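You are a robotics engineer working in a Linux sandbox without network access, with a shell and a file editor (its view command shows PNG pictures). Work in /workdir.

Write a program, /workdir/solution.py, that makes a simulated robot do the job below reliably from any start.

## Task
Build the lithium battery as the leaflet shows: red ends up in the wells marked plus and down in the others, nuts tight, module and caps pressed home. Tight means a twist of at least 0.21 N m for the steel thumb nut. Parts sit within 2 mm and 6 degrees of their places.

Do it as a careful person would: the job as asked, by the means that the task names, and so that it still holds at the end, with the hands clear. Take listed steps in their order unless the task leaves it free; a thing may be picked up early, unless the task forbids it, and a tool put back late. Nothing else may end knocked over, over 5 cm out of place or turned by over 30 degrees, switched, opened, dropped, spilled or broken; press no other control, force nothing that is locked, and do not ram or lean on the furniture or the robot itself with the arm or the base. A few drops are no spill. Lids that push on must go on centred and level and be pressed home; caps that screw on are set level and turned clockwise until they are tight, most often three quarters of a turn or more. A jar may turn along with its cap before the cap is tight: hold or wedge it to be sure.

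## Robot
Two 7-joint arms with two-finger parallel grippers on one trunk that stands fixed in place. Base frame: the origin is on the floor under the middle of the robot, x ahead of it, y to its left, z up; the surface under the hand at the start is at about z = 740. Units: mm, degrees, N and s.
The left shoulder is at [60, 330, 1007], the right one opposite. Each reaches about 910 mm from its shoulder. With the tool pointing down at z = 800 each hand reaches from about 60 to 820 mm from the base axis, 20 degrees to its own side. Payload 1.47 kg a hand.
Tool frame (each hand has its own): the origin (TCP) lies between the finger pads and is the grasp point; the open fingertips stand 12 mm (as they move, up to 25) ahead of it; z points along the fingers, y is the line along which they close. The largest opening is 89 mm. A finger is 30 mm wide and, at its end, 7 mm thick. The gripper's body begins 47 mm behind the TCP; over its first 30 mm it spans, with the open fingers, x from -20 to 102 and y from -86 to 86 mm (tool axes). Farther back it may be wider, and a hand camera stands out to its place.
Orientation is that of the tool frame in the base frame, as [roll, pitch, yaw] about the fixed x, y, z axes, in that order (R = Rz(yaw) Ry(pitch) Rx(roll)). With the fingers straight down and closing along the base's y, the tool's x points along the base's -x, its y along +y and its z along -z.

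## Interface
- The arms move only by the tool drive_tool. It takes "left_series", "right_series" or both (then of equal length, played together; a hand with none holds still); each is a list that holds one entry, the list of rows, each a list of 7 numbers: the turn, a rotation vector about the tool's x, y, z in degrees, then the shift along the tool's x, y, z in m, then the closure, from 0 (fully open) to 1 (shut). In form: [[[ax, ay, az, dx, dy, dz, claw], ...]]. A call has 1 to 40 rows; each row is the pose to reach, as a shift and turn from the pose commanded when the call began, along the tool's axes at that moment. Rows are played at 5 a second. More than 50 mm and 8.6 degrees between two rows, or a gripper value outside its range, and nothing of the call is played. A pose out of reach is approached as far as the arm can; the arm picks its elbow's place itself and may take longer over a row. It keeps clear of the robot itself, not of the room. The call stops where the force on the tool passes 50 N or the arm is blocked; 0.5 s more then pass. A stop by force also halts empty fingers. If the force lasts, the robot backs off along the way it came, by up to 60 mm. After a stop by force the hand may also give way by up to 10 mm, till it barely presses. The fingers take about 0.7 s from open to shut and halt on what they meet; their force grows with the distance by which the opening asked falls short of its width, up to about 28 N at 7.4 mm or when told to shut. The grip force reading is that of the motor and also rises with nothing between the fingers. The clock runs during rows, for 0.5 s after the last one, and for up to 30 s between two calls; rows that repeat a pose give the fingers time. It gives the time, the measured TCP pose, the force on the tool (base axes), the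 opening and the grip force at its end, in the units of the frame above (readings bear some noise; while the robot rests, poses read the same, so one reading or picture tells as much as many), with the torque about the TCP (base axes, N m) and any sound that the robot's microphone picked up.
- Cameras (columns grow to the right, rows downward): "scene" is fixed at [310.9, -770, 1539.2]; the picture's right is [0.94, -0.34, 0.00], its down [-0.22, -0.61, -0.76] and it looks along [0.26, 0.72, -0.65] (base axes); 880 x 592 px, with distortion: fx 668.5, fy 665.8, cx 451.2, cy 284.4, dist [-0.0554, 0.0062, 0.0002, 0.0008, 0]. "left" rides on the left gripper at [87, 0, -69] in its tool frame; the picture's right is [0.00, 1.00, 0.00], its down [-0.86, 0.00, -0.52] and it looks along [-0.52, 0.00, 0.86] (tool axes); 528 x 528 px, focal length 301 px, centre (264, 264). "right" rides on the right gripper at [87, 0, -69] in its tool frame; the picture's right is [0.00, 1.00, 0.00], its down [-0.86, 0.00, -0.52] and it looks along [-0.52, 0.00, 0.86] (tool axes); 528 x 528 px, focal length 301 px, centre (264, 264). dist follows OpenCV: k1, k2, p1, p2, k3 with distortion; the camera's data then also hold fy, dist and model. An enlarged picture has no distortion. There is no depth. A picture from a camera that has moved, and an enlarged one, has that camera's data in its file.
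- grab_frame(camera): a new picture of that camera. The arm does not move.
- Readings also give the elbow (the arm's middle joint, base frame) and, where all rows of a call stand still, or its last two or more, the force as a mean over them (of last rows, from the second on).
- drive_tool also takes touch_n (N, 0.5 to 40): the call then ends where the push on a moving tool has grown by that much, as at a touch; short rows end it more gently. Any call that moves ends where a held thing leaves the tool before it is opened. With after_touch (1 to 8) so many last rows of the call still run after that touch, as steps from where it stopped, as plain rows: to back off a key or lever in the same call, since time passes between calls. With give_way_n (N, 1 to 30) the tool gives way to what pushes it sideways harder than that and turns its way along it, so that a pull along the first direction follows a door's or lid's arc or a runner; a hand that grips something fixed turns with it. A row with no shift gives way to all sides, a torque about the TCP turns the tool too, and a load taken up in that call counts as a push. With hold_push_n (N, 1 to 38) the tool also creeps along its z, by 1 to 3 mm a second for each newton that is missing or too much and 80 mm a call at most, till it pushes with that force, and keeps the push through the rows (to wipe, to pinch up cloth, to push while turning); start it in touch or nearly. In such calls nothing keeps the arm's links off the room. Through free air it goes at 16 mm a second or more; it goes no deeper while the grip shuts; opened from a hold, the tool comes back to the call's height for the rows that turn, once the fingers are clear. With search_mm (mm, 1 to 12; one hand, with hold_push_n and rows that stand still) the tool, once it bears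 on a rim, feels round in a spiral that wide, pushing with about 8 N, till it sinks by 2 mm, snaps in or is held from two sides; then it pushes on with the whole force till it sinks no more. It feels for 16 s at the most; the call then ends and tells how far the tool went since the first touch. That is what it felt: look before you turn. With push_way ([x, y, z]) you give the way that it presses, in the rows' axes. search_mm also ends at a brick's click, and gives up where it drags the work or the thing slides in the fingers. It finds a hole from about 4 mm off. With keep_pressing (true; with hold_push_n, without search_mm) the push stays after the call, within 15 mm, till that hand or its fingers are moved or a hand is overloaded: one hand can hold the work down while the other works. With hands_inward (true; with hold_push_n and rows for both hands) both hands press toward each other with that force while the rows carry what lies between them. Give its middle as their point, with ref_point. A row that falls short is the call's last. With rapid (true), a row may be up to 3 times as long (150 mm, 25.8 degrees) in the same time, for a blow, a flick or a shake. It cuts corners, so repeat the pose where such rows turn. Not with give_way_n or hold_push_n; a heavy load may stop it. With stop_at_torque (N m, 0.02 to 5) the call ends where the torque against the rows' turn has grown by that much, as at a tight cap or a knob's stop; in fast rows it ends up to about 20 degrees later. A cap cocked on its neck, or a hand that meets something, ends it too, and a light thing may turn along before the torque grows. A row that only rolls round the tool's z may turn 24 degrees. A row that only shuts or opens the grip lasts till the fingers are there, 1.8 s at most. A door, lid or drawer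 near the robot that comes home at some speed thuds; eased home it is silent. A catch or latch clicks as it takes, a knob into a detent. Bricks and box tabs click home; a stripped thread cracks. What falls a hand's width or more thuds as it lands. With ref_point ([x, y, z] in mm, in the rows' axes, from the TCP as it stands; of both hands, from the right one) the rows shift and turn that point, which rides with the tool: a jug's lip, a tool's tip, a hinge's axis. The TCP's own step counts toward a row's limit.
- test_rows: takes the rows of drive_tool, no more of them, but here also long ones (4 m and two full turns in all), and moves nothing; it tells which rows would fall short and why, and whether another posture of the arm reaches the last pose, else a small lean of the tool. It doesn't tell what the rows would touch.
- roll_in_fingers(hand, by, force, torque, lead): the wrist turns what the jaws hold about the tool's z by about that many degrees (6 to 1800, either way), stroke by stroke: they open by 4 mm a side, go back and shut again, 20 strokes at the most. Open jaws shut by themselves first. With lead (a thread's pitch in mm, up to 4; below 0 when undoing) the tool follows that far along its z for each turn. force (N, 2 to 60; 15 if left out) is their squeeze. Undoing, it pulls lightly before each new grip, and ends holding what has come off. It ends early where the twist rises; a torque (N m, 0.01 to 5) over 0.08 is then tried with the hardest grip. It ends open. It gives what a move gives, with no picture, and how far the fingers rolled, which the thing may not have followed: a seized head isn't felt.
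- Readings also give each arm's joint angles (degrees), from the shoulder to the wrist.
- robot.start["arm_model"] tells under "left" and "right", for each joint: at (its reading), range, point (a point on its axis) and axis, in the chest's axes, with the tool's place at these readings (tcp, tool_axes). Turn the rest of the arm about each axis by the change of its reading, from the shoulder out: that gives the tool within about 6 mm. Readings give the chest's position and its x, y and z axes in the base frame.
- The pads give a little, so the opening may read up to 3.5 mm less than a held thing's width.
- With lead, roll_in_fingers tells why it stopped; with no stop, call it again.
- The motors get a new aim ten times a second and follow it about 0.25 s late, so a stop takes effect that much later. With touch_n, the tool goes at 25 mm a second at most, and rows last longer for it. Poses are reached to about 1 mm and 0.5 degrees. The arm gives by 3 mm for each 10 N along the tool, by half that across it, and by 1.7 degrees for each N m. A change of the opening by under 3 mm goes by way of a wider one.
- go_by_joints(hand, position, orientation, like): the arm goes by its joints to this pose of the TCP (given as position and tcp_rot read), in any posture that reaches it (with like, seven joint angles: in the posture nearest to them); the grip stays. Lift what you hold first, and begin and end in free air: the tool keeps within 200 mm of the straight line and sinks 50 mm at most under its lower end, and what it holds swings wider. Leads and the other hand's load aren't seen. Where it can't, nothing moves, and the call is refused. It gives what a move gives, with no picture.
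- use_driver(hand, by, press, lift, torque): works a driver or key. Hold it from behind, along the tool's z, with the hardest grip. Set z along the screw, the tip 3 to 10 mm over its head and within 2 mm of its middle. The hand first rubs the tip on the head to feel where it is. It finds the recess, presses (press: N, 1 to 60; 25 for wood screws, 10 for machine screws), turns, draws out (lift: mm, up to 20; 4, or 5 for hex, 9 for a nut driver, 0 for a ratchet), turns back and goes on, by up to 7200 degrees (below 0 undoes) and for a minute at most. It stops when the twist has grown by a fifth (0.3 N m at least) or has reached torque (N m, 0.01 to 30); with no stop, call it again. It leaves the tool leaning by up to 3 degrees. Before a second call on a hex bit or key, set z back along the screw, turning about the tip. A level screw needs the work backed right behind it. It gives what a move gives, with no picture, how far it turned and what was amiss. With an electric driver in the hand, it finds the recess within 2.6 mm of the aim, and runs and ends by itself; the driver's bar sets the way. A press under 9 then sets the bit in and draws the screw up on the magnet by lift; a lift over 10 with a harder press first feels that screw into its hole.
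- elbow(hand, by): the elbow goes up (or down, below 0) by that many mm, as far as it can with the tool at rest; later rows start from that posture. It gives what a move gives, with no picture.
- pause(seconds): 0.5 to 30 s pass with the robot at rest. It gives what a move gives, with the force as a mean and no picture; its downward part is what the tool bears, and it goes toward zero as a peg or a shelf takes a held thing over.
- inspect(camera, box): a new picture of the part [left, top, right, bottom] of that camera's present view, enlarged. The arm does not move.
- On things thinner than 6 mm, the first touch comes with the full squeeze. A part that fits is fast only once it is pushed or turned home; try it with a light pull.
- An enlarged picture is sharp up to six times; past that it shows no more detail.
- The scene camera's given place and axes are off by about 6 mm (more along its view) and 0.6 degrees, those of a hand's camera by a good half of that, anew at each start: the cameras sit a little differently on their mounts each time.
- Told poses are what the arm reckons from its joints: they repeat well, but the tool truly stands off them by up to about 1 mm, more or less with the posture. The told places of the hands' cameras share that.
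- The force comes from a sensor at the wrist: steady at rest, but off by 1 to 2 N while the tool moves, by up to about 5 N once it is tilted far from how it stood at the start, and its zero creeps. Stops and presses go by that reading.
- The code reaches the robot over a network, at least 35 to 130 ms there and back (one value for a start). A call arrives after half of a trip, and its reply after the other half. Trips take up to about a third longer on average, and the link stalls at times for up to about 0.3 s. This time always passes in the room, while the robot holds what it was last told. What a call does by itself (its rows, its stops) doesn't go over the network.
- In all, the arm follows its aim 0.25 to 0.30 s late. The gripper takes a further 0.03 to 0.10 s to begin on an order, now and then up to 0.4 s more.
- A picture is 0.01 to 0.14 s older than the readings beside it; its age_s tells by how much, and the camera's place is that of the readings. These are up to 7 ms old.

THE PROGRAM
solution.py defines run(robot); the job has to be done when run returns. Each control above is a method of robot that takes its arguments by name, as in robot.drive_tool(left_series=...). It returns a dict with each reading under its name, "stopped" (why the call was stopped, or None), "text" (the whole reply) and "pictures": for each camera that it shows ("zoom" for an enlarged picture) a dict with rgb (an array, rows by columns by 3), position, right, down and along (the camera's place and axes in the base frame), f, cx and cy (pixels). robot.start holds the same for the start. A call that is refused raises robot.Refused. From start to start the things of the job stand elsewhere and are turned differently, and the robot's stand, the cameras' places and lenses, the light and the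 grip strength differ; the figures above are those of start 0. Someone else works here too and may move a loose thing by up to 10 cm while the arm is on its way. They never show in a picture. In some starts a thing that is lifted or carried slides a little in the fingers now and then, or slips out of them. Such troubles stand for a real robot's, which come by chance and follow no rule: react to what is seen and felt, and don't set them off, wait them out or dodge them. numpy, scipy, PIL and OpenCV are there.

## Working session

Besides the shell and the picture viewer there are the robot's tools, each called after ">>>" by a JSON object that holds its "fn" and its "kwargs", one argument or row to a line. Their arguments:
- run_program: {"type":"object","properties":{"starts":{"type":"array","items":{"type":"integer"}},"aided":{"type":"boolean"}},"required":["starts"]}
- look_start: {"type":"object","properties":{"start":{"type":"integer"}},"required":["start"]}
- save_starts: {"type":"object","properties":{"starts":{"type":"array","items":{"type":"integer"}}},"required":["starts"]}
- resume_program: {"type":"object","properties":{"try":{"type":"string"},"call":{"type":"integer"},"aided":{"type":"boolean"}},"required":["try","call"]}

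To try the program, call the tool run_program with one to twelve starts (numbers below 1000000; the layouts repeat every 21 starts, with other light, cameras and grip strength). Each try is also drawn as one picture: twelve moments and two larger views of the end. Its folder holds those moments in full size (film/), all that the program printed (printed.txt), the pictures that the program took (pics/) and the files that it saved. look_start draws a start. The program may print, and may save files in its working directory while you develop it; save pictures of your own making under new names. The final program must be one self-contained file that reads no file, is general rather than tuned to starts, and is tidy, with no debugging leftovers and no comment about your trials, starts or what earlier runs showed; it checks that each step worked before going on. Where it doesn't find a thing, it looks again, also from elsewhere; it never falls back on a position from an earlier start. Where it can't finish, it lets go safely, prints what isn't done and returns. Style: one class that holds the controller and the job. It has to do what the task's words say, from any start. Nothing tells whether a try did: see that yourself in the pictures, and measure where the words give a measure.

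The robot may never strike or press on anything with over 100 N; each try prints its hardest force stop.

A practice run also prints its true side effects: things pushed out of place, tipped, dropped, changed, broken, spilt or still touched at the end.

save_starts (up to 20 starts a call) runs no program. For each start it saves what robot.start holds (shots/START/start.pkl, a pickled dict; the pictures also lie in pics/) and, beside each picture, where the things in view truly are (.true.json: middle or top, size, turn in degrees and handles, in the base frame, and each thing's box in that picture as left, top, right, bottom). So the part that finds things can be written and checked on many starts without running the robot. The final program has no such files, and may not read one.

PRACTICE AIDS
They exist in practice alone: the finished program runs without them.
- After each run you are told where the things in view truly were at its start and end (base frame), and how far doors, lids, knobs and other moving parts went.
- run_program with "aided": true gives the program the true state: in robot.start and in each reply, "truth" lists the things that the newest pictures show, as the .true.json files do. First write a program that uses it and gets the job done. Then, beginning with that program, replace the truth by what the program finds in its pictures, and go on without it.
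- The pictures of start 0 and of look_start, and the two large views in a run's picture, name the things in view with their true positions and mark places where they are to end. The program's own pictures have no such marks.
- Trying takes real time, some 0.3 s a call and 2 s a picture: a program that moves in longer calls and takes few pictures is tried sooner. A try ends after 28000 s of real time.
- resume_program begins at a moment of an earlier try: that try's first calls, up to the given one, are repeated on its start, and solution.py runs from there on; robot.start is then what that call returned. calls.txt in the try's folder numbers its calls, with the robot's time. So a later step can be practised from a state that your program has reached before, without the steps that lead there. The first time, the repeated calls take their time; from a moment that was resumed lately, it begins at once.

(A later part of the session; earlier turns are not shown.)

>>> {"fn": "run_program", "kwargs": {
  "starts": [16,1,2,4,5,6,9,10,12,13,19,0]
}}

```text
start 16: the program ran to its end; ended at 1248 s after 798 calls; force stops 0; side effects: none; picture: runs/021_start16/film.png
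truly, at the start (base frame, mm): lithium cell middle [573.0, 242.0, 786.0], turned 34.0 degrees; lithium cell middle [269.0, 356.0, 775.0], turned -7.0 degrees; lithium cell middle [315.0, 162.0, 786.0], turned 25.0 degrees; lithium cell middle [381.0, 286.0, 786.0], turned -166.0 degrees; lithium cell middle [384.0, 363.0, 775.0], turned -127.0 degrees; lithium cell middle [381.0, 162.0, 786.0], turned 51.0 degrees; lithium cell middle [504.0, 371.0, 775.0], turned 6.0 degrees; lithium cell middle [447.0, 224.0, 786.0], turned 44.0 degrees; lithium cell middle [447.0, 162.0, 786.0], turned -51.0 degrees; lithium cell middle [596.0, 154.0, 775.0], turned 152.0 degrees; lithium cell middle [513.0, 224.0, 786.0], turned -3.0 degrees; lithium cell middle [253.0, 170.0, 786.0], turned 5.0 degrees; cell divider middle [420.0, -239.0, 784.0], turned 0.0 degrees; contact lid middle [325.0, -39.0, 765.0], turned -90.0 degrees; steel thumb nut middle [228.0, -153.0, 751.0], turned 117.0 degrees; steel thumb nut middle [291.0, -417.0, 751.0], turned 51.0 degrees
truly, at the end (base frame, mm): lithium cell middle [518.0, -19.0, 795.0], turned -79.0 degrees; lithium cell middle [453.0, -139.0, 795.0], turned -89.0 degrees; lithium cell middle [452.0, -99.0, 795.0], turned -84.0 degrees; lithium cell middle [452.0, 61.0, 795.0], turned -151.0 degrees; lithium cell middle [452.0, 21.0, 795.0], turned 121.0 degrees; lithium cell middle [452.0, -19.0, 795.0], turned -65.0 degrees; lithium cell middle [519.0, -99.0, 795.0], turned -95.0 degrees; lithium cell middle [518.0, -139.0, 795.0], turned -23.0 degrees; lithium cell middle [518.0, 22.0, 795.0], turned -93.0 degrees; lithium cell middle [518.0, 61.0, 795.0], turned -174.0 degrees; lithium cell middle [518.0, -59.0, 795.0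], turned -86.0 degrees; lithium cell middle [452.0, -59.0, 795.0], turned -111.0 degrees; contact lid middle [487.0, -37.0, 845.0], turned -89.0 degrees; steel thumb nut middle [229.0, -156.0, 751.0], turned 118.0 degrees; steel thumb nut middle [485.0, 98.0, 844.0], turned -138.0 degrees; balancer module middle [404.0, -353.0, 764.0], turned -95.0 degrees
Trouble: the fingers did not close on the lid
Trouble: the holder is not where it was
Trouble: the holder is not where it was
Trouble: the holder is not where it was
Trouble: the holder is not where it was
Trouble: the holder is not where it was
Not finished: a step failed again and again

start 1: the program ran to its end; ended at 957 s after 544 calls; force stops 0; side effects: none; picture: runs/021_start1/film.png
truly, at the start (base frame, mm): lithium cell middle [373.0, 259.0, 786.0], turned -79.0 degrees; lithium cell middle [740.0, 147.0, 756.0], turned -90.0 degrees; lithium cell middle [415.0, 162.0, 786.0], turned 25.0 degrees; lithium cell middle [481.0, 286.0, 786.0], turned -166.0 degrees; lithium cell middle [631.0, 355.0, 775.0], turned 89.0 degrees; lithium cell middle [481.0, 162.0, 786.0], turned 51.0 degrees; lithium cell middle [573.0, 371.0, 775.0], turned -64.0 degrees; lithium cell middle [547.0, 224.0, 786.0], turned 44.0 degrees; lithium cell middle [547.0, 162.0, 786.0], turned -51.0 degrees; lithium cell middle [675.0, -41.0, 786.0], turned -177.0 degrees; lithium cell middle [613.0, 224.0, 786.0], turned -3.0 degrees; lithium cell middle [677.0, 300.0, 786.0], turned 180.0 degrees; cell divider middle [520.0, -239.0, 784.0], turned 0.0 degrees; contact lid middle [425.0, -39.0, 765.0], turned -90.0 degrees; steel thumb nut middle [405.0, -327.0, 762.0], turned -157.0 degrees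; steel thumb nut middle [649.0, -282.0, 762.0], turned -146.0 degrees
truly, at the end (base frame, mm): lithium cell middle [552.0, -60.0, 795.0], turned 168.0 degrees; lithium cell middle [552.0, -139.0, 795.0], turned 70.0 degrees; lithium cell middle [552.0, 61.0, 795.0], turned 2.0 degrees; lithium cell middle [552.0, -100.0, 795.0], turned 85.0 degrees; lithium cell middle [618.0, -99.0, 795.0], turned 25.0 degrees; lithium cell middle [618.0, 22.0, 795.0], turned 103.0 degrees; lithium cell middle [553.0, 21.0, 795.0], turned 171.0 degrees; lithium cell middle [552.0, -20.0, 795.0], turned -57.0 degrees; lithium cell middle [618.0, -138.0, 795.0], turned -18.0 degrees; lithium cell middle [618.0, 62.0, 795.0], turned 158.0 degrees; lithium cell middle [618.0, -60.0, 795.0], turned -82.0 degrees; lithium cell middle [619.0, -20.0, 795.0], turned 101.0 degrees; cell divider middle [585.0, -39.0, 793.0], turned 90.0 degrees; contact lid middle [425.0, -39.0, 765.0], turned -90.0 degrees; steel thumb nut middle [405.0, -327.0, 762.0], turned -157.0 degrees; steel thumb nut middle [649.0, -282.0, 762.0], turned -146.0 degrees
Trouble: the divider does not sit in its place
Trouble: no divider is in sight
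Trouble: no divider is in sight
Trouble: no divider is in sight
Trouble: no divider is in sight
Not finished: a step failed again and again

start 2: the program ran to its end; ended at 1822 s after 1008 calls; force stops 0; side effects: none; picture: runs/021_start2/film.png
truly, at the start (base frame, mm): lithium cell middle [395.0, 319.0, 775.0], turned 33.0 degrees; lithium cell middle [273.0, 157.0, 775.0], turned 135.0 degrees; lithium cell middle [365.0, 112.0, 786.0], turned 25.0 degrees; lithium cell middle [431.0, 236.0, 786.0], turned -166.0 degrees; lithium cell middle [515.0, 303.0, 775.0], turned 116.0 degrees; lithium cell middle [431.0, 112.0, 786.0], turned 51.0 degrees; lithium cell middle [299.0, 245.0, 786.0], turned -116.0 degrees; lithium cell middle [497.0, 174.0, 786.0], turned 44.0 degrees; lithium cell middle [497.0, 112.0, 786.0], turned -51.0 degrees; lithium cell middle [334.0, 303.0, 775.0], turned -33.0 degrees; lithium cell middle [563.0, 174.0, 786.0], turned -3.0 degrees; lithium cell middle [648.0, 122.0, 775.0], turned -90.0 degrees; cell divider middle [470.0, -289.0, 784.0], turned 0.0 degrees; contact lid middle [375.0, -89.0, 765.0], turned -90.0 degrees; steel thumb nut middle [417.0, -461.0, 752.0], turned 163.0 degrees; steel thumb nut middle [612.0, -467.0, 751.0], turned 137.0 degrees
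truly, at the end (base frame, mm): lithium cell middle [502.0, -109.0, 795.0], turned -83.0 degrees; lithium cell middle [568.0, -149.0, 795.0], turned 146.0 degrees; lithium cell middle [568.0, -189.0, 795.0], turned 65.0 degrees; lithium cell middle [502.0, -69.0, 795.0], turned 93.0 degrees; lithium cell middle [569.0, -69.0, 795.0], turned 30.0 degrees; lithium cell middle [502.0, 11.0, 795.0], turned 61.0 degrees; lithium cell middle [503.0, -189.0, 795.0], turned -107.0 degrees; lithium cell middle [568.0, -109.0, 795.0], turned 11.0 degrees; lithium cell middle [503.0, -149.0, 795.0], turned 166.0 degrees; lithium cell middle [502.0, -29.0, 795.0], turned -142.0 degrees; lithium cell middle [568.0, -29.0, 795.0], turned -71.0 degrees; lithium cell middle [568.0, 11.0, 795.0], turned -87.0 degrees; contact lid middle [535.0, -88.0, 843.0], turned -90.0 degrees; steel thumb nut middle [535.0, 48.0, 844.0], turned 55.0 degrees; steel thumb nut middle [649.0, -481.0, 751.0], turned 4.0 degrees; balancer module middle [653.0, -272.0, 753.0], turned -4.0 degrees
Trouble: the cell slipped out of the fingers
Trouble: the fingers met something on their way to the lid
Trouble: the nut slipped out of the fingers
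Trouble: go_by_joints was refused: it found no way there; nothing moved
Trouble: the holder is not where it was
Trouble: the holder is not where it was
Trouble: the holder is not where it was
Trouble: the holder is not where it was
Not finished: a step failed again and again

start 4: the program ran to its end; ended at 1577 s after 1024 calls; force stops 0; side effects: none; picture: runs/021_start4/film.png
truly, at the start (base frame, mm): lithium cell middle [723.0, 149.0, 786.0], turned -103.0 degrees; lithium cell middle [540.0, 370.0, 775.0], turned 180.0 degrees; lithium cell middle [465.0, 162.0, 786.0], turned 25.0 degrees; lithium cell middle [531.0, 286.0, 786.0], turned -166.0 degrees; lithium cell middle [373.0, 134.0, 775.0], turned 80.0 degrees; lithium cell middle [531.0, 162.0, 786.0], turned 51.0 degrees; lithium cell middle [780.0, 78.0, 756.0], turned -90.0 degrees; lithium cell middle [597.0, 224.0, 786.0], turned 44.0 degrees; lithium cell middle [597.0, 162.0, 786.0], turned -51.0 degrees; lithium cell middle [728.0, 304.0, 786.0], turned -63.0 degrees; lithium cell middle [663.0, 224.0, 786.0], turned -3.0 degrees; lithium cell middle [702.0, 369.0, 775.0], turned 10.0 degrees; cell divider middle [570.0, -239.0, 784.0], turned 0.0 degrees; contact lid middle [475.0, -39.0, 765.0], turned -90.0 degrees; steel thumb nut middle [760.0, -45.0, 751.0], turned -117.0 degrees; steel thumb nut middle [410.0, -286.0, 762.0], turned 177.0 degrees
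truly, at the end (base frame, mm): lithium cell middle [669.0, 60.0, 795.0], turned -107.0 degrees; lithium cell middle [602.0, -59.0, 795.0], turned 51.0 degrees; lithium cell middle [603.0, 61.0, 795.0], turned 17.0 degrees; lithium cell middle [602.0, -99.0, 795.0], turned -96.0 degrees; lithium cell middle [668.0, -99.0, 795.0], turned 117.0 degrees; lithium cell middle [668.0, -139.0, 795.0], turned 103.0 degrees; lithium cell middle [602.0, -139.0, 795.0], turned 161.0 degrees; lithium cell middle [602.0, -20.0, 795.0], turned -58.0 degrees; lithium cell middle [669.0, -59.0, 795.0], turned 76.0 degrees; lithium cell middle [602.0, 21.0, 795.0], turned -16.0 degrees; lithium cell middle [669.0, 20.0, 795.0], turned -82.0 degrees; lithium cell middle [668.0, -20.0, 795.0], turned -57.0 degrees; cell divider middle [635.0, -39.0, 793.0], turned 90.0 degrees; contact lid middle [635.0, -39.0, 836.0], turned -90.0 degrees; steel thumb nut middle [634.0, -176.0, 845.0], turned 30.0 degrees; steel thumb nut middle [635.0, 98.0, 845.0], turned -50.0 degrees
Trouble: the nut does not get tight
Trouble: the nut does not get tight
Trouble: no way was found to bring the module to its place
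Trouble: no way was found to bring the module to its place
Trouble: no way was found to bring the module to its place
Trouble: no way was found to bring the module to its place
Trouble: no way was found to bring the module to its place
Not finished: a step failed again and again

start 5: the program did not end by itself; ended at 70 s after 60 calls; force stops 0; side effects: none; picture: runs/021_start5/film.png
truly, at the start (base frame, mm): lithium cell middle [343.0, 179.0, 786.0], turned -90.0 degrees; lithium cell middle [323.0, -26.0, 775.0], turned 126.0 degrees; lithium cell middle [415.0, 162.0, 786.0], turned 25.0 degrees; lithium cell middle [481.0, 286.0, 786.0], turned -166.0 degrees; lithium cell middle [320.0, 286.0, 775.0], turned 59.0 degrees; lithium cell middle [481.0, 162.0, 786.0], turned 51.0 degrees; lithium cell middle [490.0, 367.0, 775.0], turned -42.0 degrees; lithium cell middle [547.0, 224.0, 786.0], turned 44.0 degrees; lithium cell middle [547.0, 162.0, 786.0], turned -51.0 degrees; lithium cell middle [613.0, 224.0, 786.0], turned -3.0 degrees; lithium cell middle [674.0, 363.0, 775.0], turned 2.0 degrees; cell divider middle [520.0, -239.0, 784.0], turned 0.0 degrees; contact lid middle [425.0, -39.0, 765.0], turned -90.0 degrees; steel thumb nut middle [465.0, -294.0, 762.0], turned 26.0 degrees; steel thumb nut middle [556.0, -416.0, 754.0], turned 179.0 degrees; balancer module middle [715.0, -122.0, 751.0], turned 53.0 degrees
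truly, at the end (base frame, mm): lithium cell middle [343.0, 179.0, 786.0], turned -90.0 degrees; lithium cell middle [323.0, -26.0, 775.0], turned 126.0 degrees; lithium cell middle [415.0, 162.0, 786.0], turned 25.0 degrees; lithium cell middle [481.0, 286.0, 786.0], turned -166.0 degrees; lithium cell middle [320.0, 286.0, 775.0], turned 59.0 degrees; lithium cell middle [481.0, 162.0, 786.0], turned 51.0 degrees; lithium cell middle [490.0, 367.0, 775.0], turned -42.0 degrees; lithium cell middle [547.0, 224.0, 786.0], turned 44.0 degrees; lithium cell middle [547.0, 162.0, 786.0], turned -51.0 degrees; lithium cell middle [738.0, 70.0, 756.0], turned 89.0 degrees; lithium cell middle [613.0, 224.0, 786.0], turned -3.0 degrees; lithium cell middle [674.0, 363.0, 775.0], turned 2.0 degrees; cell divider middle [520.0, -239.0, 784.0], turned 0.0 degrees; contact lid middle [425.0, -39.0, 765.0], turned -90.0 degrees; steel thumb nut middle [465.0, -294.0, 762.0], turned 26.0 degrees; steel thumb nut middle [556.0, -416.0, 754.0], turned 179.0 degrees

start 6: the program ran to its end; ended at 1022 s after 611 calls; force stops 0; side effects: none; picture: runs/021_start6/film.png
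truly, at the start (base frame, mm): lithium cell middle [589.0, 331.0, 775.0], turned -7.0 degrees; lithium cell middle [551.0, 319.0, 756.0], turned 180.0 degrees; lithium cell middle [365.0, 112.0, 786.0], turned 25.0 degrees; lithium cell middle [431.0, 236.0, 786.0], turned -166.0 degrees; lithium cell middle [676.0, 111.0, 756.0], turned -91.0 degrees; lithium cell middle [431.0, 112.0, 786.0], turned 51.0 degrees; lithium cell middle [351.0, 303.0, 775.0], turned 33.0 degrees; lithium cell middle [497.0, 174.0, 786.0], turned 44.0 degrees; lithium cell middle [497.0, 112.0, 786.0], turned -51.0 degrees; lithium cell middle [446.0, 314.0, 775.0], turned 37.0 degrees; lithium cell middle [563.0, 174.0, 786.0], turned -3.0 degrees; lithium cell middle [623.0, 163.0, 786.0], turned -84.0 degrees; cell divider middle [470.0, -289.0, 784.0], turned 0.0 degrees; contact lid middle [375.0, -89.0, 765.0], turned -90.0 degrees; steel thumb nut middle [273.0, -236.0, 754.0], turned 91.0 degrees; steel thumb nut middle [625.0, -235.0, 762.0], turned -38.0 degrees
truly, at the end (base frame, mm): lithium cell middle [569.0, -69.0, 795.0], turned -101.0 degrees; lithium cell middle [503.0, -109.0, 795.0], turned 169.0 degrees; lithium cell middle [502.0, -148.0, 795.0], turned -3.0 degrees; lithium cell middle [503.0, -69.0, 795.0], turned 89.0 degrees; lithium cell middle [502.0, -189.0, 795.0], turned 124.0 degrees; lithium cell middle [503.0, 11.0, 795.0], turned 24.0 degrees; lithium cell middle [569.0, -149.0, 795.0], turned -98.0 degrees; lithium cell middle [569.0, -109.0, 795.0], turned 10.0 degrees; lithium cell middle [569.0, -189.0, 795.0], turned 43.0 degrees; lithium cell middle [502.0, -29.0, 795.0], turned -98.0 degrees; lithium cell middle [568.0, -29.0, 795.0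], turned -71.0 degrees; lithium cell middle [568.0, 12.0, 795.0], turned -88.0 degrees; cell divider middle [535.0, -89.0, 793.0], turned 90.0 degrees; contact lid middle [375.0, -89.0, 765.0], turned -90.0 degrees; steel thumb nut middle [273.0, -236.0, 754.0], turned 91.0 degrees; steel thumb nut middle [625.0, -235.0, 762.0], turned -38.0 degrees
Trouble: the cell slipped out of the fingers
Trouble: the divider does not sit in its place
Trouble: no divider is in sight
Trouble: no divider is in sight
Trouble: no divider is in sight
Trouble: no divider is in sight
Not finished: a step failed again and again

start 9: the program ran to its end; ended at 1078 s after 658 calls; force stops 0; side effects: none; picture: runs/021_start9/film.png
truly, at the start (base frame, mm): lithium cell middle [374.0, 304.0, 786.0], turned -127.0 degrees; lithium cell middle [486.0, 364.0, 775.0], turned 97.0 degrees; lithium cell middle [415.0, 162.0, 786.0], turned 25.0 degrees; lithium cell middle [481.0, 286.0, 786.0], turned -166.0 degrees; lithium cell middle [704.0, 281.0, 775.0], turned 150.0 degrees; lithium cell middle [481.0, 162.0, 786.0], turned 51.0 degrees; lithium cell middle [587.0, 364.0, 775.0], turned 74.0 degrees; lithium cell middle [547.0, 224.0, 786.0], turned 44.0 degrees; lithium cell middle [547.0, 162.0, 786.0], turned -51.0 degrees; lithium cell middle [727.0, 191.0, 756.0], turned 90.0 degrees; lithium cell middle [613.0, 224.0, 786.0], turned -3.0 degrees; lithium cell middle [700.0, 127.0, 775.0], turned -27.0 degrees; cell divider middle [520.0, -239.0, 784.0], turned 0.0 degrees; contact lid middle [425.0, -39.0, 765.0], turned -90.0 degrees; steel thumb nut middle [382.0, -413.0, 751.0], turned -82.0 degrees; steel thumb nut middle [689.0, -237.0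, 751.0], turned -117.0 degrees
truly, at the end (base frame, mm): lithium cell middle [552.0, -60.0, 795.0], turned 123.0 degrees; lithium cell middle [552.0, 21.0, 795.0], turned -46.0 degrees; lithium cell middle [553.0, -99.0, 795.0], turned -84.0 degrees; lithium cell middle [552.0, -19.0, 795.0], turned 84.0 degrees; lithium cell middle [618.0, -19.0, 795.0], turned 60.0 degrees; lithium cell middle [553.0, 61.0, 795.0], turned 39.0 degrees; lithium cell middle [619.0, -99.0, 795.0], turned 24.0 degrees; lithium cell middle [618.0, -59.0, 795.0], turned 3.0 degrees; lithium cell middle [618.0, -138.0, 795.0], turned 31.0 degrees; lithium cell middle [553.0, -139.0, 795.0], turned 12.0 degrees; lithium cell middle [618.0, 21.0, 795.0], turned -89.0 degrees; lithium cell middle [619.0, 61.0, 795.0], turned -46.0 degrees; cell divider middle [503.0, -240.0, 784.0], turned 0.0 degrees; contact lid middle [425.0, -39.0, 765.0], turned -90.0 degrees; steel thumb nut middle [382.0, -413.0, 751.0], turned -82.0 degrees; steel thumb nut middle [689.0, -237.0, 751.0], turned -117.0 degrees
Trouble: the divider does not go into its slots
Trouble: the divider does not sit in its place
Trouble: the divider's corner does not go into its slot
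Trouble: the divider does not go into its slots
Trouble: the divider's corner does not go into its slot
Not finished: a step failed again and again

start 10: the program ran to its end; ended at 687 s after 521 calls; force stops 0; side effects: none; picture: runs/021_start10/film.png
truly, at the start (base frame, mm): lithium cell middle [661.0, 315.0, 775.0], turned 67.0 degrees; lithium cell middle [447.0, 310.0, 775.0], turned -159.0 degrees; lithium cell middle [415.0, 112.0, 786.0], turned 25.0 degrees; lithium cell middle [481.0, 236.0, 786.0], turned -166.0 degrees; lithium cell middle [708.0, 8.0, 775.0], turned 5.0 degrees; lithium cell middle [481.0, 112.0, 786.0], turned 51.0 degrees; lithium cell middle [672.0, 233.0, 786.0], turned -122.0 degrees; lithium cell middle [547.0, 174.0, 786.0], turned 44.0 degrees; lithium cell middle [547.0, 112.0, 786.0], turned -51.0 degrees; lithium cell middle [699.0, 111.0, 775.0], turned -178.0 degrees; lithium cell middle [613.0, 174.0, 786.0], turned -3.0 degrees; lithium cell middle [319.0, 70.0, 775.0], turned 141.0 degrees; cell divider middle [520.0, -289.0, 784.0], turned 0.0 degrees; contact lid middle [425.0, -89.0, 765.0], turned -90.0 degrees; steel thumb nut middle [371.0, -290.0, 762.0], turned 13.0 degrees; steel thumb nut middle [415.0, -442.0, 762.0], turned -65.0 degrees
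truly, at the end (base frame, mm): lithium cell middle [553.0, -109.0, 795.0], turned -58.0 degrees; lithium cell middle [553.0, -189.0, 795.0], turned 92.0 degrees; lithium cell middle [553.0, 11.0, 795.0], turned -10.0 degrees; lithium cell middle [552.0, -149.0, 795.0], turned 97.0 degrees; lithium cell middle [619.0, 12.0, 795.0], turned 27.0 degrees; lithium cell middle [618.0, -28.0, 795.0], turned 99.0 degrees; lithium cell middle [618.0, -149.0, 795.0], turned 114.0 degrees; lithium cell middle [552.0, -68.0, 795.0], turned 37.0 degrees; lithium cell middle [618.0, -188.0, 795.0], turned -26.0 degrees; lithium cell middle [618.0, -69.0, 795.0], turned 142.0 degrees; lithium cell middle [618.0, -109.0, 795.0], turned -56.0 degrees; lithium cell middle [552.0, -28.0, 795.0], turned 116.0 degrees; cell divider middle [585.0, -88.0, 793.0], turned 90.0 degrees; contact lid middle [425.0, -89.0, 765.0], turned -90.0 degrees; steel thumb nut middle [371.0, -290.0, 762.0], turned 13.0 degrees; steel thumb nut middle [415.0, -442.0, 762.0], turned -65.0 degrees
Trouble: the divider does not sit in its place
Trouble: no divider is in sight
Trouble: no divider is in sight
Trouble: no divider is in sight
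Trouble: no divider is in sight
Not finished: a step failed again and again

start 12: the program ran to its end; ended at 1523 s after 894 calls; force stops 0; side effects: none; picture: runs/021_start12/film.png
truly, at the start (base frame, mm): lithium cell middle [538.0, 372.0, 775.0], turned -75.0 degrees; lithium cell middle [360.0, 215.0, 786.0], turned -69.0 degrees; lithium cell middle [415.0, 162.0, 786.0], turned 25.0 degrees; lithium cell middle [481.0, 286.0, 786.0], turned -166.0 degrees; lithium cell middle [700.0, 102.0, 775.0], turned 40.0 degrees; lithium cell middle [481.0, 162.0, 786.0], turned 51.0 degrees; lithium cell middle [377.0, 281.0, 786.0], turned -163.0 degrees; lithium cell middle [547.0, 224.0, 786.0], turned 44.0 degrees; lithium cell middle [547.0, 162.0, 786.0], turned -51.0 degrees; lithium cell middle [597.0, 370.0, 775.0], turned 112.0 degrees; lithium cell middle [613.0, 224.0, 786.0], turned -3.0 degrees; lithium cell middle [674.0, 317.0, 786.0], turned 159.0 degrees; cell divider middle [520.0, -239.0, 784.0], turned 0.0 degrees; contact lid middle [425.0, -39.0, 765.0], turned -90.0 degrees; steel thumb nut middle [651.0, -305.0, 762.0], turned -91.0 degrees; steel thumb nut middle [499.0, -363.0, 762.0], turned -120.0 degrees
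truly, at the end (base frame, mm): lithium cell middle [552.0, 21.0, 795.0], turned 157.0 degrees; lithium cell middle [552.0, -139.0, 795.0], turned -69.0 degrees; lithium cell middle [552.0, 61.0, 795.0], turned -25.0 degrees; lithium cell middle [552.0, -99.0, 795.0], turned 85.0 degrees; lithium cell middle [618.0, 61.0, 795.0], turned 66.0 degrees; lithium cell middle [618.0, -139.0, 795.0], turned 102.0 degrees; lithium cell middle [552.0, -59.0, 795.0], turned 58.0 degrees; lithium cell middle [552.0, -20.0, 795.0], turned -56.0 degrees; lithium cell middle [618.0, -59.0, 795.0], turned -97.0 degrees; lithium cell middle [618.0, -20.0, 795.0], turned 11.0 degrees; lithium cell middle [618.0, 20.0, 795.0], turned -82.0 degrees; lithium cell middle [618.0, -100.0, 795.0], turned 102.0 degrees; contact lid middle [585.0, -39.0, 836.0], turned -90.0 degrees; steel thumb nut middle [585.0, -176.0, 845.0], turned -3.0 degrees; steel thumb nut middle [585.0, 98.0, 845.0], turned -7.0 degrees; balancer module middle [585.0, -39.0, 851.0], turned -90.0 degrees
Trouble: the nut is not where it was
Trouble: the nut does not get tight
Trouble: no way was found to bring the black cap to its place
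Trouble: no way was found to bring the black cap to its place
Trouble: no way was found to bring the black cap to its place
Trouble: no way was found to bring the black cap to its place
Trouble: no way was found to bring the black cap to its place
Not finished: a step failed again and again

start 13: the program did not end by itself; ended at 66 s after 60 calls; force stops 0; side effects: none; picture: runs/021_start13/film.png
truly, at the start (base frame, mm): lithium cell middle [473.0, 331.0, 786.0], turned 4.0 degrees; lithium cell middle [634.0, 427.0, 775.0], turned -78.0 degrees; lithium cell middle [515.0, 212.0, 786.0], turned 25.0 degrees; lithium cell middle [581.0, 336.0, 786.0], turned -166.0 degrees; lithium cell middle [571.0, 414.0, 775.0], turned 63.0 degrees; lithium cell middle [581.0, 212.0, 786.0], turned 51.0 degrees; lithium cell middle [797.0, 205.0, 775.0], turned -105.0 degrees; lithium cell middle [647.0, 274.0, 786.0], turned 44.0 degrees; lithium cell middle [647.0, 212.0, 786.0], turned -51.0 degrees; lithium cell middle [776.0, 406.0, 775.0], turned -99.0 degrees; lithium cell middle [713.0, 274.0, 786.0], turned -3.0 degrees; lithium cell middle [796.0, 23.0, 775.0], turned 124.0 degrees; cell divider middle [620.0, -189.0, 784.0], turned 0.0 degrees; contact lid middle [525.0, 11.0, 765.0], turned -90.0 degrees; steel thumb nut middle [449.0, -316.0, 762.0], turned 14.0 degrees; steel thumb nut middle [628.0, -266.0, 762.0], turned 79.0 degrees
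truly, at the end (base frame, mm): lithium cell middle [473.0, 331.0, 786.0], turned 4.0 degrees; lithium cell middle [634.0, 427.0, 775.0], turned -78.0 degrees; lithium cell middle [515.0, 212.0, 786.0], turned 25.0 degrees; lithium cell middle [581.0, 336.0, 786.0], turned -166.0 degrees; lithium cell middle [571.0, 414.0, 775.0], turned 63.0 degrees; lithium cell middle [581.0, 212.0, 786.0], turned 51.0 degrees; lithium cell middle [797.0, 205.0, 775.0], turned -105.0 degrees; lithium cell middle [647.0, 274.0, 786.0], turned 44.0 degrees; lithium cell middle [647.0, 212.0, 786.0], turned -51.0 degrees; lithium cell middle [776.0, 406.0, 775.0], turned -99.0 degrees; lithium cell middle [713.0, 274.0, 786.0], turned -3.0 degrees; lithium cell middle [796.0, 23.0, 775.0], turned 124.0 degrees; cell divider middle [620.0, -189.0, 784.0], turned 0.0 degrees; contact lid middle [525.0, 11.0, 765.0], turned -90.0 degrees; steel thumb nut middle [449.0, -316.0, 762.0], turned 14.0 degrees; steel thumb nut middle [628.0, -266.0, 762.0], turned 79.0 degrees

start 19: the program ran to its end; ended at 855 s after 613 calls; force stops 0; side effects: cells on the floor; picture: runs/021_start19/film.png
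truly, at the start (base frame, mm): lithium cell middle [642.0, 370.0, 775.0], turned -14.0 degrees; lithium cell middle [499.0, 379.0, 775.0], turned -85.0 degrees; lithium cell middle [465.0, 162.0, 786.0], turned 25.0 degrees; lithium cell middle [531.0, 286.0, 786.0], turned -166.0 degrees; lithium cell middle [760.0, 35.0, 775.0], turned -53.0 degrees; lithium cell middle [531.0, 162.0, 786.0], turned 51.0 degrees; lithium cell middle [797.0, 247.0, 756.0], turned 91.0 degrees; lithium cell middle [597.0, 224.0, 786.0], turned 44.0 degrees; lithium cell middle [597.0, 162.0, 786.0], turned -51.0 degrees; lithium cell middle [421.0, 278.0, 786.0], turned 78.0 degrees; lithium cell middle [663.0, 224.0, 786.0], turned -3.0 degrees; lithium cell middle [752.0, -44.0, 775.0], turned 148.0 degrees; cell divider middle [570.0, -239.0, 784.0], turned 0.0 degrees; contact lid middle [475.0, -39.0, 765.0], turned -90.0 degrees; steel thumb nut middle [700.0, -352.0, 762.0], turned -45.0 degrees; steel thumb nut middle [613.0, -426.0, 751.0], turned 104.0 degrees
truly, at the end (base frame, mm): lithium cell middle [668.0, -99.0, 795.0], turned -148.0 degrees; lithium cell middle [602.0, 21.0, 795.0], turned 148.0 degrees; lithium cell middle [668.0, -138.0, 795.0], turned 80.0 degrees; lithium cell middle [531.0, 286.0, 786.0], turned -166.0 degrees; lithium cell middle [669.0, -19.0, 795.0], turned -124.0 degrees; lithium cell middle [668.0, 22.0, 795.0], turned 107.0 degrees; lithium cell middle [788.0, 240.0, 756.0], turned 99.0 degrees; lithium cell middle [603.0, -19.0, 795.0], turned -64.0 degrees; lithium cell middle [602.0, 61.0, 795.0], turned -1.0 degrees; lithium cell middle [594.0, 506.0, 16.0], turned -76.0 degrees; lithium cell middle [668.0, -59.0, 795.0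], turned -116.0 degrees; lithium cell middle [669.0, 62.0, 795.0], turned -170.0 degrees; cell divider middle [570.0, -239.0, 784.0], turned 0.0 degrees; contact lid middle [475.0, -39.0, 765.0], turned -90.0 degrees; steel thumb nut middle [700.0, -352.0, 762.0], turned -45.0 degrees; steel thumb nut middle [613.0, -426.0, 751.0], turned 104.0 degrees
Trouble: the nut is not where it was
Trouble: the cell slipped out of the fingers
Trouble: the cell slipped out of the fingers
Trouble: go_by_joints was refused: it found no way there; nothing moved
Trouble: go_by_joints was refused: it found no way there; nothing moved
Trouble: go_by_joints was refused: it found no way there; nothing moved
Trouble: go_by_joints was refused: it found no way there; nothing moved
Not finished: a step failed again and again

start 0: the program ran to its end; ended at 721 s after 468 calls; force stops 0; side effects: none; picture: runs/021_start0/film.png
truly, at the start (base frame, mm): lithium cell middle [317.0, 301.0, 775.0], turned 61.0 degrees; lithium cell middle [598.0, 340.0, 775.0], turned -16.0 degrees; lithium cell middle [415.0, 162.0, 786.0], turned 25.0 degrees; lithium cell middle [481.0, 286.0, 786.0], turned -166.0 degrees; lithium cell middle [669.0, 363.0, 775.0], turned -80.0 degrees; lithium cell middle [481.0, 162.0, 786.0], turned 51.0 degrees; lithium cell middle [539.0, 372.0, 756.0], turned 179.0 degrees; lithium cell middle [547.0, 224.0, 786.0], turned 44.0 degrees; lithium cell middle [547.0, 162.0, 786.0], turned -51.0 degrees; lithium cell middle [741.0, 247.0, 756.0], turned -91.0 degrees; lithium cell middle [613.0, 224.0, 786.0], turned -3.0 degrees; lithium cell middle [747.0, 200.0, 756.0], turned -90.0 degrees; cell divider middle [520.0, -239.0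, 784.0], turned 0.0 degrees; contact lid middle [439.0, -56.0, 765.0], turned 96.0 degrees; steel thumb nut middle [734.0, -381.0, 751.0], turned -111.0 degrees; steel thumb nut middle [701.0, -282.0, 751.0], turned 64.0 degrees
truly, at the end (base frame, mm): lithium cell middle [618.0, -99.0, 795.0], turned -78.0 degrees; lithium cell middle [618.0, -19.0, 795.0], turned -102.0 degrees; lithium cell middle [415.0, 162.0, 786.0], turned 25.0 degrees; lithium cell middle [552.0, -19.0, 795.0], turned 81.0 degrees; lithium cell middle [619.0, 61.0, 795.0], turned -125.0 degrees; lithium cell middle [618.0, -138.0, 795.0], turned 96.0 degrees; lithium cell middle [552.0, 21.0, 795.0], turned 49.0 degrees; lithium cell middle [618.0, -59.0, 795.0], turned 6.0 degrees; lithium cell middle [553.0, 61.0, 795.0], turned -85.0 degrees; lithium cell middle [442.0, -344.0, 767.0], turned 90.0 degrees; lithium cell middle [618.0, 21.0, 795.0], turned -74.0 degrees; lithium cell middle [747.0, 200.0, 756.0], turned -90.0 degrees; cell divider middle [520.0, -239.0, 784.0], turned 0.0 degrees; contact lid middle [439.0, -56.0, 765.0], turned 96.0 degrees; steel thumb nut middle [734.0, -381.0, 751.0], turned -111.0 degrees; steel thumb nut middle [701.0, -282.0, 751.0], turned 64.0 degrees
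Trouble: no free way leads to [ 417. -343.  915.]
Trouble: no free way leads to [ 417. -343.  915.]
Trouble: no free way leads to [ 417. -343.  915.]
Trouble: no free way leads to [ 417. -343.  915.]
Trouble: no free way leads to [ 417. -343.  915.]
Not finished: a step failed again and again
```

```bash
cd /workdir; for s in 5 13; do echo "--- $s"; cat runs/021_start$s/printed.txt | tail -5 | cut -c1-300; tail -6 runs/021_start$s/trace.txt | cut -c1-260; tail -2 runs/021_start$s/calls.txt | cut -c1-200; done; echo; grep -h "search" runs/021_start*/trace.txt | awk '{for(i=1;i<=NF;i++) if($i ~ /^[0-9.]+s:$/){t=$i; sub("s:","",t); k=$2; if($2=="red"||$2=="black")k=$2" cap"; n[k]++; s[k]+=t; if(t+0>m[k])m[k]=t+0}} END{for(k in n) print k,n[k],s[k]/n[k],m[k]}'
```

```text
--- 5
    search module v[34, 35, 36] 17.4s: [ 717.4 -125.4  755.7] [ 44.6 -14.9 137.2] q0.92 n434
    search red cap v[34, 35, 36] 1.9s: [ 644.8 -307.3  761. ] [ 0.  -0.  -6.5] q0.95 n143
    search black cap v[34, 35, 36] 4.9s: [ 647.7 -257.4  761. ] [  0.    0.  -19.6] q0.95 n169
    search nut v[34, 35, 36] 22.7s: [ 464.8 -295.6  762. ] [ -0.    0.  -15.7] q0.94 n288; [ 556.3 -417.7  753.5] [ 68.8  69.6 -68.8] q0.81 n345
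survey {}
== bring cell call 60 t70 done 1
59 70.1 s inspect
60 70.2 s inspect
--- 13
    search module v[34, 35, 36] 20.4s: [ 695.4 -220.2  766.7] [-25.5 -29.6 -78.6] q0.96 n319
    search red cap v[34, 35, 36] 2.4s: [ 592.  -373.3  749.7] [ 73.8  66.3 -73.7] q0.95 n183
    search black cap v[34, 35, 36] 6.1s: [ 808.2 -198.3  750. ] [ 0.  0. -0.] q0.96 n122
    search nut v[34, 35, 36] 34.6s: [ 627.2 -266.1  762. ] [-0.   0.  15.7] q0.91 n256; [ 448.1 -315.9  762. ] [-0.   0.  10.5] q0.87 n233
survey {}
== bring cell call 60 t65 done 1
59 65.5 s inspect
60 65.5 s inspect

red cap 13 2.6 9.1
divider 30 37.22 40.2
nut 42 10.2119 35.7
cell 40 3.785 11.1
lid 14 5.31429 34.5
black cap 12 6.23333 13.3
module 13 19.7769 32
leaflet 12 1.06667 1.3
holder 22 1.00909 2.5
tray 12 2.53333 3.3
```

```bash
cd /workdir && cat dev/rv.py; cat dev/ed.py; cat dev/build.py
```

```text
"""replay views of a traced run"""
import sys,os; sys.path.insert(0,'/workdir/dev')
os.environ.setdefault('OMP_NUM_THREADS','1'); os.environ.setdefault('OPENBLAS_NUM_THREADS','1')
from off import *
import io,zlib
def unpack(data):
    class U(pickle.Unpickler):
        def persistent_load(s,k): return SHAPES[k] if isinstance(k,str) else PINCHES[k[0]][k[1]]
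    return U(io.BytesIO(zlib.decompress(data))).load()
class Run:
    def __init__(s,name):
        s.dir=glob.glob(f'/workdir/runs/{name}*')[0]; s.views={}; s.follows=[]; f=open(s.dir+'/fits.pkl','rb')
        while True:
            try: r=pickle.load(f)
            except Exception: break
            if r[0]=='view': s.views[r[1]]=r[2:]
            else: s.follows.append(r[1:])
        s.states=sorted(int(p.split('state')[-1][:-4]) for p in glob.glob(s.dir+'/state*.pkl'))
    def at(s,n):
        k=max([k for k in s.states if k<=n],default=s.states[0]); b=BatteryBuilder.__new__(BatteryBuilder)
        vars(b).update(unpack(open(f'{s.dir}/state{k}.pkl','rb').read())); b.shapes=dict(SHAPES,holder=b.holder.shape); return b
    def rgb(s,n): return cv2.imread(f'{s.dir}/v{n}.jpg')
    def view(s,b,n):
        pic,hand,tool,gap=s.views[n]; v=b.make_view(dict(pic,rgb=s.rgb(n)[:,:,::-1]),hand,tool,gap); v.n=n; v.tool=tool; return v
    def fits(s,n,kind=None): return [f for f in s.follows if n in f[0] and kind in (None,f[1])]
    def overlay(s,n):
        b=s.at(n); last={}
        for f in s.fits(n): last[(f[1],*(f[2][:2,3]//12))]=f; b.mount=f[4]
        b.things=[Record(kind=f[1],shape=b.shapes[f[1]],pose=f[3]) for f in last.values()]
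        im=show(b,s.view(b,n),b.things); cv2.putText(im,str(n),(4,20),0,.7,(255,255,255),2); return im
def sheet(ims,cols,size=None,name='a'):
    ims=[cv2.resize(i,(size,size),interpolation=cv2.INTER_AREA) if size else i for i in ims]; cv2.imwrite(f'/workdir/view/{name}.png',mont(ims,cols))
if __name__=='__main__':
    r=Run(sys.argv[1]); ns=[int(a) for a in sys.argv[2:] if a.isdigit()]
    sheet([r.rgb(n) if 'raw' in sys.argv else r.overlay(n) for n in ns],min(3,len(ns)),420 if len(ns)>2 else None)
import glob
def rep(old,new,count=1):
    hits=[f for f in sorted(glob.glob('/workdir/src/*.py')) if old in open(f).read()]
    assert len(hits)==1 and (open(hits[0]).read().count(old)==count),(hits,old[:80])
    s=open(hits[0]).read(); open(hits[0],'w').write(s.replace(old,new))
def method(name,new):
    """replace a whole method (with decorator) by new text"""
    import re
    for f in sorted(glob.glob('/workdir/src/*.py')):
        s=open(f).read()
        m=re.search(r'(    @staticmethod\n)?    def %s\(.*?(?=\n\n    def |\n\n    @|\n\n    # ---|\n\n\ndef |\n*\Z)'%name,s,re.S)
        if m: open(f,'w').write(s[:m.start()]+new.strip('\n')+s[m.end():] if new else s[:m.start()]+s[m.end():].lstrip('\n')); return
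    raise KeyError(name)
import sys,glob,base64
src=''.join(open(f).read() for f in sorted(glob.glob('/workdir/src/*.py')))
open('/workdir/dev/built.py','w').write(src)
if 'final' not in sys.argv:
    tr=open('/workdir/dev/trace.py').read()
    for a in sys.argv[1:]:
        if a.endswith('.pkl'): tr=tr.replace('_STATE = None','_STATE = %r'%base64.b64encode(open(a,'rb').read()).decode())
        if a.endswith('.py'): tr+=open(a).read()
    src+=tr
open('/workdir/solution.py','w').write(src); compile(src,'solution.py','exec'); print('built',len(src.splitlines()),'lines')
```

```bash
cd /workdir && awk '/== bring nut/{f=1} f' runs/021_start16/trace.txt | head -90 | cut -c1-220
```

```text
== bring nut call 423 t665 done 26
PLAN nut right final=True cost3.6 [ 291. -417.  751.]->[483.  99. 846.] lean 0/0 w27.2 grip[ 0.  -0.  29.8] 1.0s
  #424 t669 l go_by [ 339.5  363.6 1170.2] g69.6 F[-0.3  0.4 -0.4] Mz0.01   
  #425 t671 r go_by [ 329.7 -400.2  895.6] g12.0 F[0.  0.5 0. ] Mz0.00   
  #428 t675 r go_by [ 308.1 -456.5  895.6] g12.0 F[-0.1  0.7  0.1] Mz0.00   
    search nut v[427, 430] 0.5s: [ 291.  -417.1  751. ] [ 0.   0.  10.5] q0.94 n111
PLAN nut right final=True cost2.9 [ 291. -417.  751.]->[483.  99. 846.] lean 0/0 w27.2 grip[ 0.  -0.  29.8] 1.1s
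  #431 t681 r drive1 [ 308.2 -456.4  895.6] g36.8 F[-0.2  0.5  0. ] Mz0.00   
  #432 t683 r go_by [ 291.1 -417.4  925.8] g36.8 F[-0.3  0.7 -0.1] Mz0.00   
    follow nut True q0.89 n106 d[-0.1 -0.1  0. ] r[ 0.  0. -0.] at [ 290.9 -417.1  751. ] v[434, 435]
  #436 t686 r drive3 [ 290.5 -417.2  796.9] g36.8 F[-0.2  0.6  0.4] Mz-0.01   
  #437 t688 r drive5 [ 290.6 -416.9  780.8] g36.8 F[-0.3  0.7  0. ] Mz0.00 {'touch_n': 4}  
  #438 t689 r drive1 [ 290.6 -416.9  780.9] g27.1 F[-0.2  0.8  0. ] Mz-0.01   
  #439 t691 r drive4 [ 290.5 -416.9  925.2] g27.1 F[-0.7  0.7 -0.8] Mz0.00   
  #440 t694 r go_by [483.9  99.1 933.3] g27.1 F[-0.1  0.6 -0.2] Mz0.00   
    follow nut True q0.92 n75 d[ 0.1  0.1 -0. ] r[-0.2 -0.8  0. ] at [483.7  98.8 903.6] v[442, 443]
    follow holder True q0.98 n316 d[ 2.6 -0.7 -0. ] r[-0.  -0.  -0.1] at [486.  -38.8 751. ] v[442, 443]
  #444 t698 r drive1 [486.8  98.2 898. ] g27.1 F[-0.4  0.6 -0.5] Mz0.00   
    follow nut True q0.97 n76 d[ 0.1  0.2 -0. ] r[ 0.  -0.1  0. ] at [486.2  98.7 868. ] v[446, 447]
    follow holder True q0.95 n224 d[-0.2  0.4 -0. ] r[-0. -0. -0.] at [485.8 -38.4 751. ] v[446, 447]
  #448 t702 r drive8 [487.2  97.7 883.1] g27.1 F[-0.2  0.5  0.5] Mz0.00 {'touch_n': 4} STOP 
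  #449 t709 r drive6 [486.9  97.5 882.7] g27.1 F[0.1 0.7 0.6] Mz-0.03 {'hold_push_n': 5, 'search_mm': 3} STOP the right tool went since the first touch: [-0.3, -0.2, -0.4]
  #450 t711 r drive1 [486.9  97.5 882.7] g27.1 F[-0.9 -0.1  2.4] Mz-0.02   
  #451 t719 r drive31 [486.1  98.1 881.7] g27.1 F[-3.  -2.3  3.6] Mz0.01 {'hold_push_n': 2}  
  #452 t723 r drive11 [487.3  98.3 881. ] g37.6 F[-0.2  1.   0. ] Mz0.00   
  #453 t724 r drive2 [486.3  97.8 876.2] g37.6 F[-0.2  0.7  0.2] Mz0.00   
  #454 t728 r drive11 [486.   98.2 874.9] g27.1 F[-1.2  1.1  0.1] Mz0.00 {'hold_push_n': 2}  
  #455 t731 r drive11 [486.3  98.3 874.6] g36.8 F[-0.5  0.6 -0.3] Mz0.00   
  #456 t732 r drive2 [486.9  97.9 875.3] g36.8 F[-0.3  0.6 -0.3] Mz-0.01   
  #457 t733 r drive1 [486.8  97.6 875.2] g27.1 F[-0.7 -0.1  0.4] Mz0.01   
  #458 t735 r drive9 [486.8  97.6 875.2] g27.1 F[-0.6  0.3  0.2] Mz0.03 {'touch_n': 3} STOP 
  #459 t736 r drive1 [486.8  97.6 875.3] g36.4 F[-0.2  0.6  0. ] Mz0.00   
  #460 t738 r drive2 [486.8  97.7 920.4] g36.4 F[-0.2  0.7 -0.3] Mz0.01   
== run_down  call 460 t738 done 27
  #461 t742 r go_by [486.3  98.6 918.8] g36.4 F[-0.3  0.3 -0.2] Mz-0.01   
  #465 t749 r go_by [486.1  98.4 918.9] g36.4 F[-0.4  0.6  0. ] Mz0.01   
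    follow holder True q0.81 n642 d[ 0.1 -0.3 -0.1] r[-0.1 -0.  -0.1] at [485.9 -38.7 750.9] v[463, 464, 467]
    follow lid True q0.91 n558 d[ 0.  -0.4 -0.3] r[-0.1 -0.1 -0. ] at [485.9 -39.  821.6] v[463, 464, 467]
    follow nut True q0.93 n204 d[-0.2 -0.4  3.3] r[ 0. -0. -0.] at [486.  98. 852.] v[463, 464, 467]
GAUGE [486.    98.01 852.01] gap 6.75
  #469 t753 r drive1 [486.4  98.  891.4] g36.4 F[-0.2  0.2  0.5] Mz-0.01   
  #470 t754 r drive5 [486.   98.3 874.4] g36.4 F[ 0.   0.6 -0.2] Mz0.00 {'touch_n': 4}  
  #471 t758 r drive11 [486.1  97.9 873.9] g27.1 F[-0.3  0.8 -0.1] Mz0.01   
  #472 t761 r drive11 [485.6  98.9 874. ] g36.8 F[-0.3  0.5  0.4] Mz0.00   
  #473 t764 r drive11 [486.3  97.3 873. ] g27.6 F[-0.4 -0.7  0.3] Mz0.02   
  #474 t767 r drive11 [486.1  98.3 872.9] g37.2 F[-0.2  0.3 -0.4] Mz0.01   
  #475 t771 r drive11 [486.   97.8 872.1] g27.6 F[-0.3  0.4 -0.2] Mz0.02   
  #476 t774 r drive11 [485.3  98.6 872.3] g37.2 F[-0.5  0.8 -0.1] Mz0.00   
  #477 t777 r drive11 [485.9  97.5 871. ] g27.1 F[-0.2 -0.8 -0.2] Mz0.01   
  #478 t780 r drive11 [486.   98.6 872. ] g36.4 F[-0.3  0.6 -0.3] Mz0.01   
  #479 t784 r drive11 [486.   97.6 870.9] g28.1 F[ 0.   0.5 -0.2] Mz-0.02   
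  #480 t787 r drive11 [485.9  99.  871. ] g37.2 F[ 0.   0.4 -0.1] Mz0.01   
  #481 t791 r drive11 [486.1  97.7 869.4] g27.6 F[0.7 0.2 0.1] Mz-0.01   
  #482 t796 r drive10 [486.   97.3 870. ] g36.8 F[-0.1  0.1  0. ] Mz0.01   
  #483 t800 r drive11 [485.9  97.2 870.2] g26.8 F[-0.2 -3.3  1.8] Mz0.01   right hand out of reach, approached as far as the arm can: row 11 (row 11: joint 7 at its end (1 is at the shoulder); short by 0.0 mm and 13.0 de
  #484 t803 r drive10 [485.9  98.5 868.7] g36.8 F[-0.1  0.2 -0.1] Mz0.00   
  #485 t805 r drive7 [486.1  97.7 868.5] g28.1 F[ 0.4 -2.5  0.1] Mz0.07   
  #486 t808 r drive7 [485.6  98.5 868.7] g37.2 F[-0.3  0.3  0.1] Mz0.01   
  #487 t809 r drive3 [485.2  98.6 914.2] g37.2 F[-0.3  0.4 -0.3] Mz0.01   
  #488 t811 r go_by [ 509.1   34.2 1014.7] g37.2 F[-0.1  0.2  0. ] Mz0.01   
  #489 t813 r go_by [486.2  97.9 918.4] g37.2 F[-0.1  0.3  0.3] Mz0.01   
  #493 t820 r go_by [486.1  98.1 917.8] g37.2 F[-0.2  0.3  0.2] Mz0.02   
    follow holder True q0.86 n639 d[ 1.1 -0.3  0.1] r[-0.1  0.   0.5] at [487.  -39.  751.1] v[491, 492, 495]
    follow lid True q0.92 n528 d[-0.8  0.2  1.8] r[-1.2 -0.1 -0.3] at [486.2 -38.7 823.8] v[491, 492, 495]
    follow nut True q0.94 n218 d[ 0.1 -0.  -2.9] r[-0. -0. -0.] at [486.1  98.2 846. ] v[491, 492, 495]
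GAUGE [486.1   98.15 845.96] gap 1.10
  #497 t823 r drive1 [485.9  97.2 890.3] g37.2 F[ 0.   0.5 -0.2] Mz0.00   
  #498 t825 r drive6 [486.   97.7 868.8] g37.2 F[-0.2  0.4  0.2] Mz0.01 {'touch_n': 4}  
  #499 t828 r drive9 [485.9  97.7 867.6] g27.1 F[-0.4  0.6  0.2] Mz0.16   
  #500 t831 r drive8 [486.5  98.1 868.3] g36.4 F[-0.4  0.5  0.3] Mz0.01   
  #501 t832 r drive2 [486.2  98.  913. ] g36.4 F[-0.1  0.4 -0.5] Mz0.01   
  #502 t836 r go_by [485.9  98.  918.9] g36.4 F[-0.1  0.   0.1] Mz0.00   
  #506 t843 r go_by [486.2  98.2 918.4] g36.4 F[0.1 0.2 0.2] Mz0.01   
    follow holder True q0.62 n641 d[-1.6 -0.2 -0. ] r[-0.1 -0.  -0.6] at [485.4 -39.2 751. ] v[504, 505, 508]
    follow lid True q0.91 n527 d[0.8 0.2 5. ] r[-2.8  0.   0.4] at [486.2 -38.8 827. ] v[504, 505, 508]
    follow nut True q0.93 n172 d[ 0.1 -0.1 -3.5] r[ 0.1  0.1 -0. ] at [486.   98.  845.1] v[504, 505, 508]
GAUGE [485.97  98.02 845.14] gap 1.15
  #510 t846 r drive1 [486.1  98.  891.1] g36.4 F[-0.3  0.6  0.1] Mz0.01   
  #511 t849 r drive7 [485.9  97.6 867.6] g36.4 F[-0.1  0.3 -0.1] Mz0.01 {'touch_n': 4}  
  #512 t851 r drive9 [485.8  98.1 866.7] g28.1 F[-1.1  0.7  0.3] Mz0.04   
  #513 t854 r drive9 [485.7  98.3 866.8] g37.2 F[-0.4  0.3 -0.3] Mz0.00   
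  #514 t856 r drive2 [485.5  98.  911.6] g37.2 F[-0.3  0.3 -0.3] Mz0.01   
  #515 t860 r go_by [486.   98.4 918.1] g37.2 F[-0.3  0.2  0.2] Mz0.00   
  #519 t867 r go_by [486.4  97.6 918.2] g37.2 F[-0.1  0.4  0. ] Mz0.00   
    follow holder False q0.48 n643 d[0. 0. 0.] r[0. 0. 0.] at [485.4 -39.2 751. ] v[517, 518, 521]
    search holder v[517, 518, 521] 2.5s: [484.8 -38.9 751. ] [-0.1 -0.  -0.4] q0.49 n643
    follow lid True q0.51 n537 d[-0.5 -0.1  2.4] r[-0.8 -0.1 -0.6] at [484.3 -39.  824.4] v[517, 518, 521]
    follow nut True q0.90 n162 d[ 0.3 -0.2 -3.7] r[ 0.1  0.1 -0. ] at [486.1  98.  845.1] v[517, 518, 521]
GAUGE [486.09  98.   845.07] gap -1.17
== bring nut call 522 t868 done 28
```

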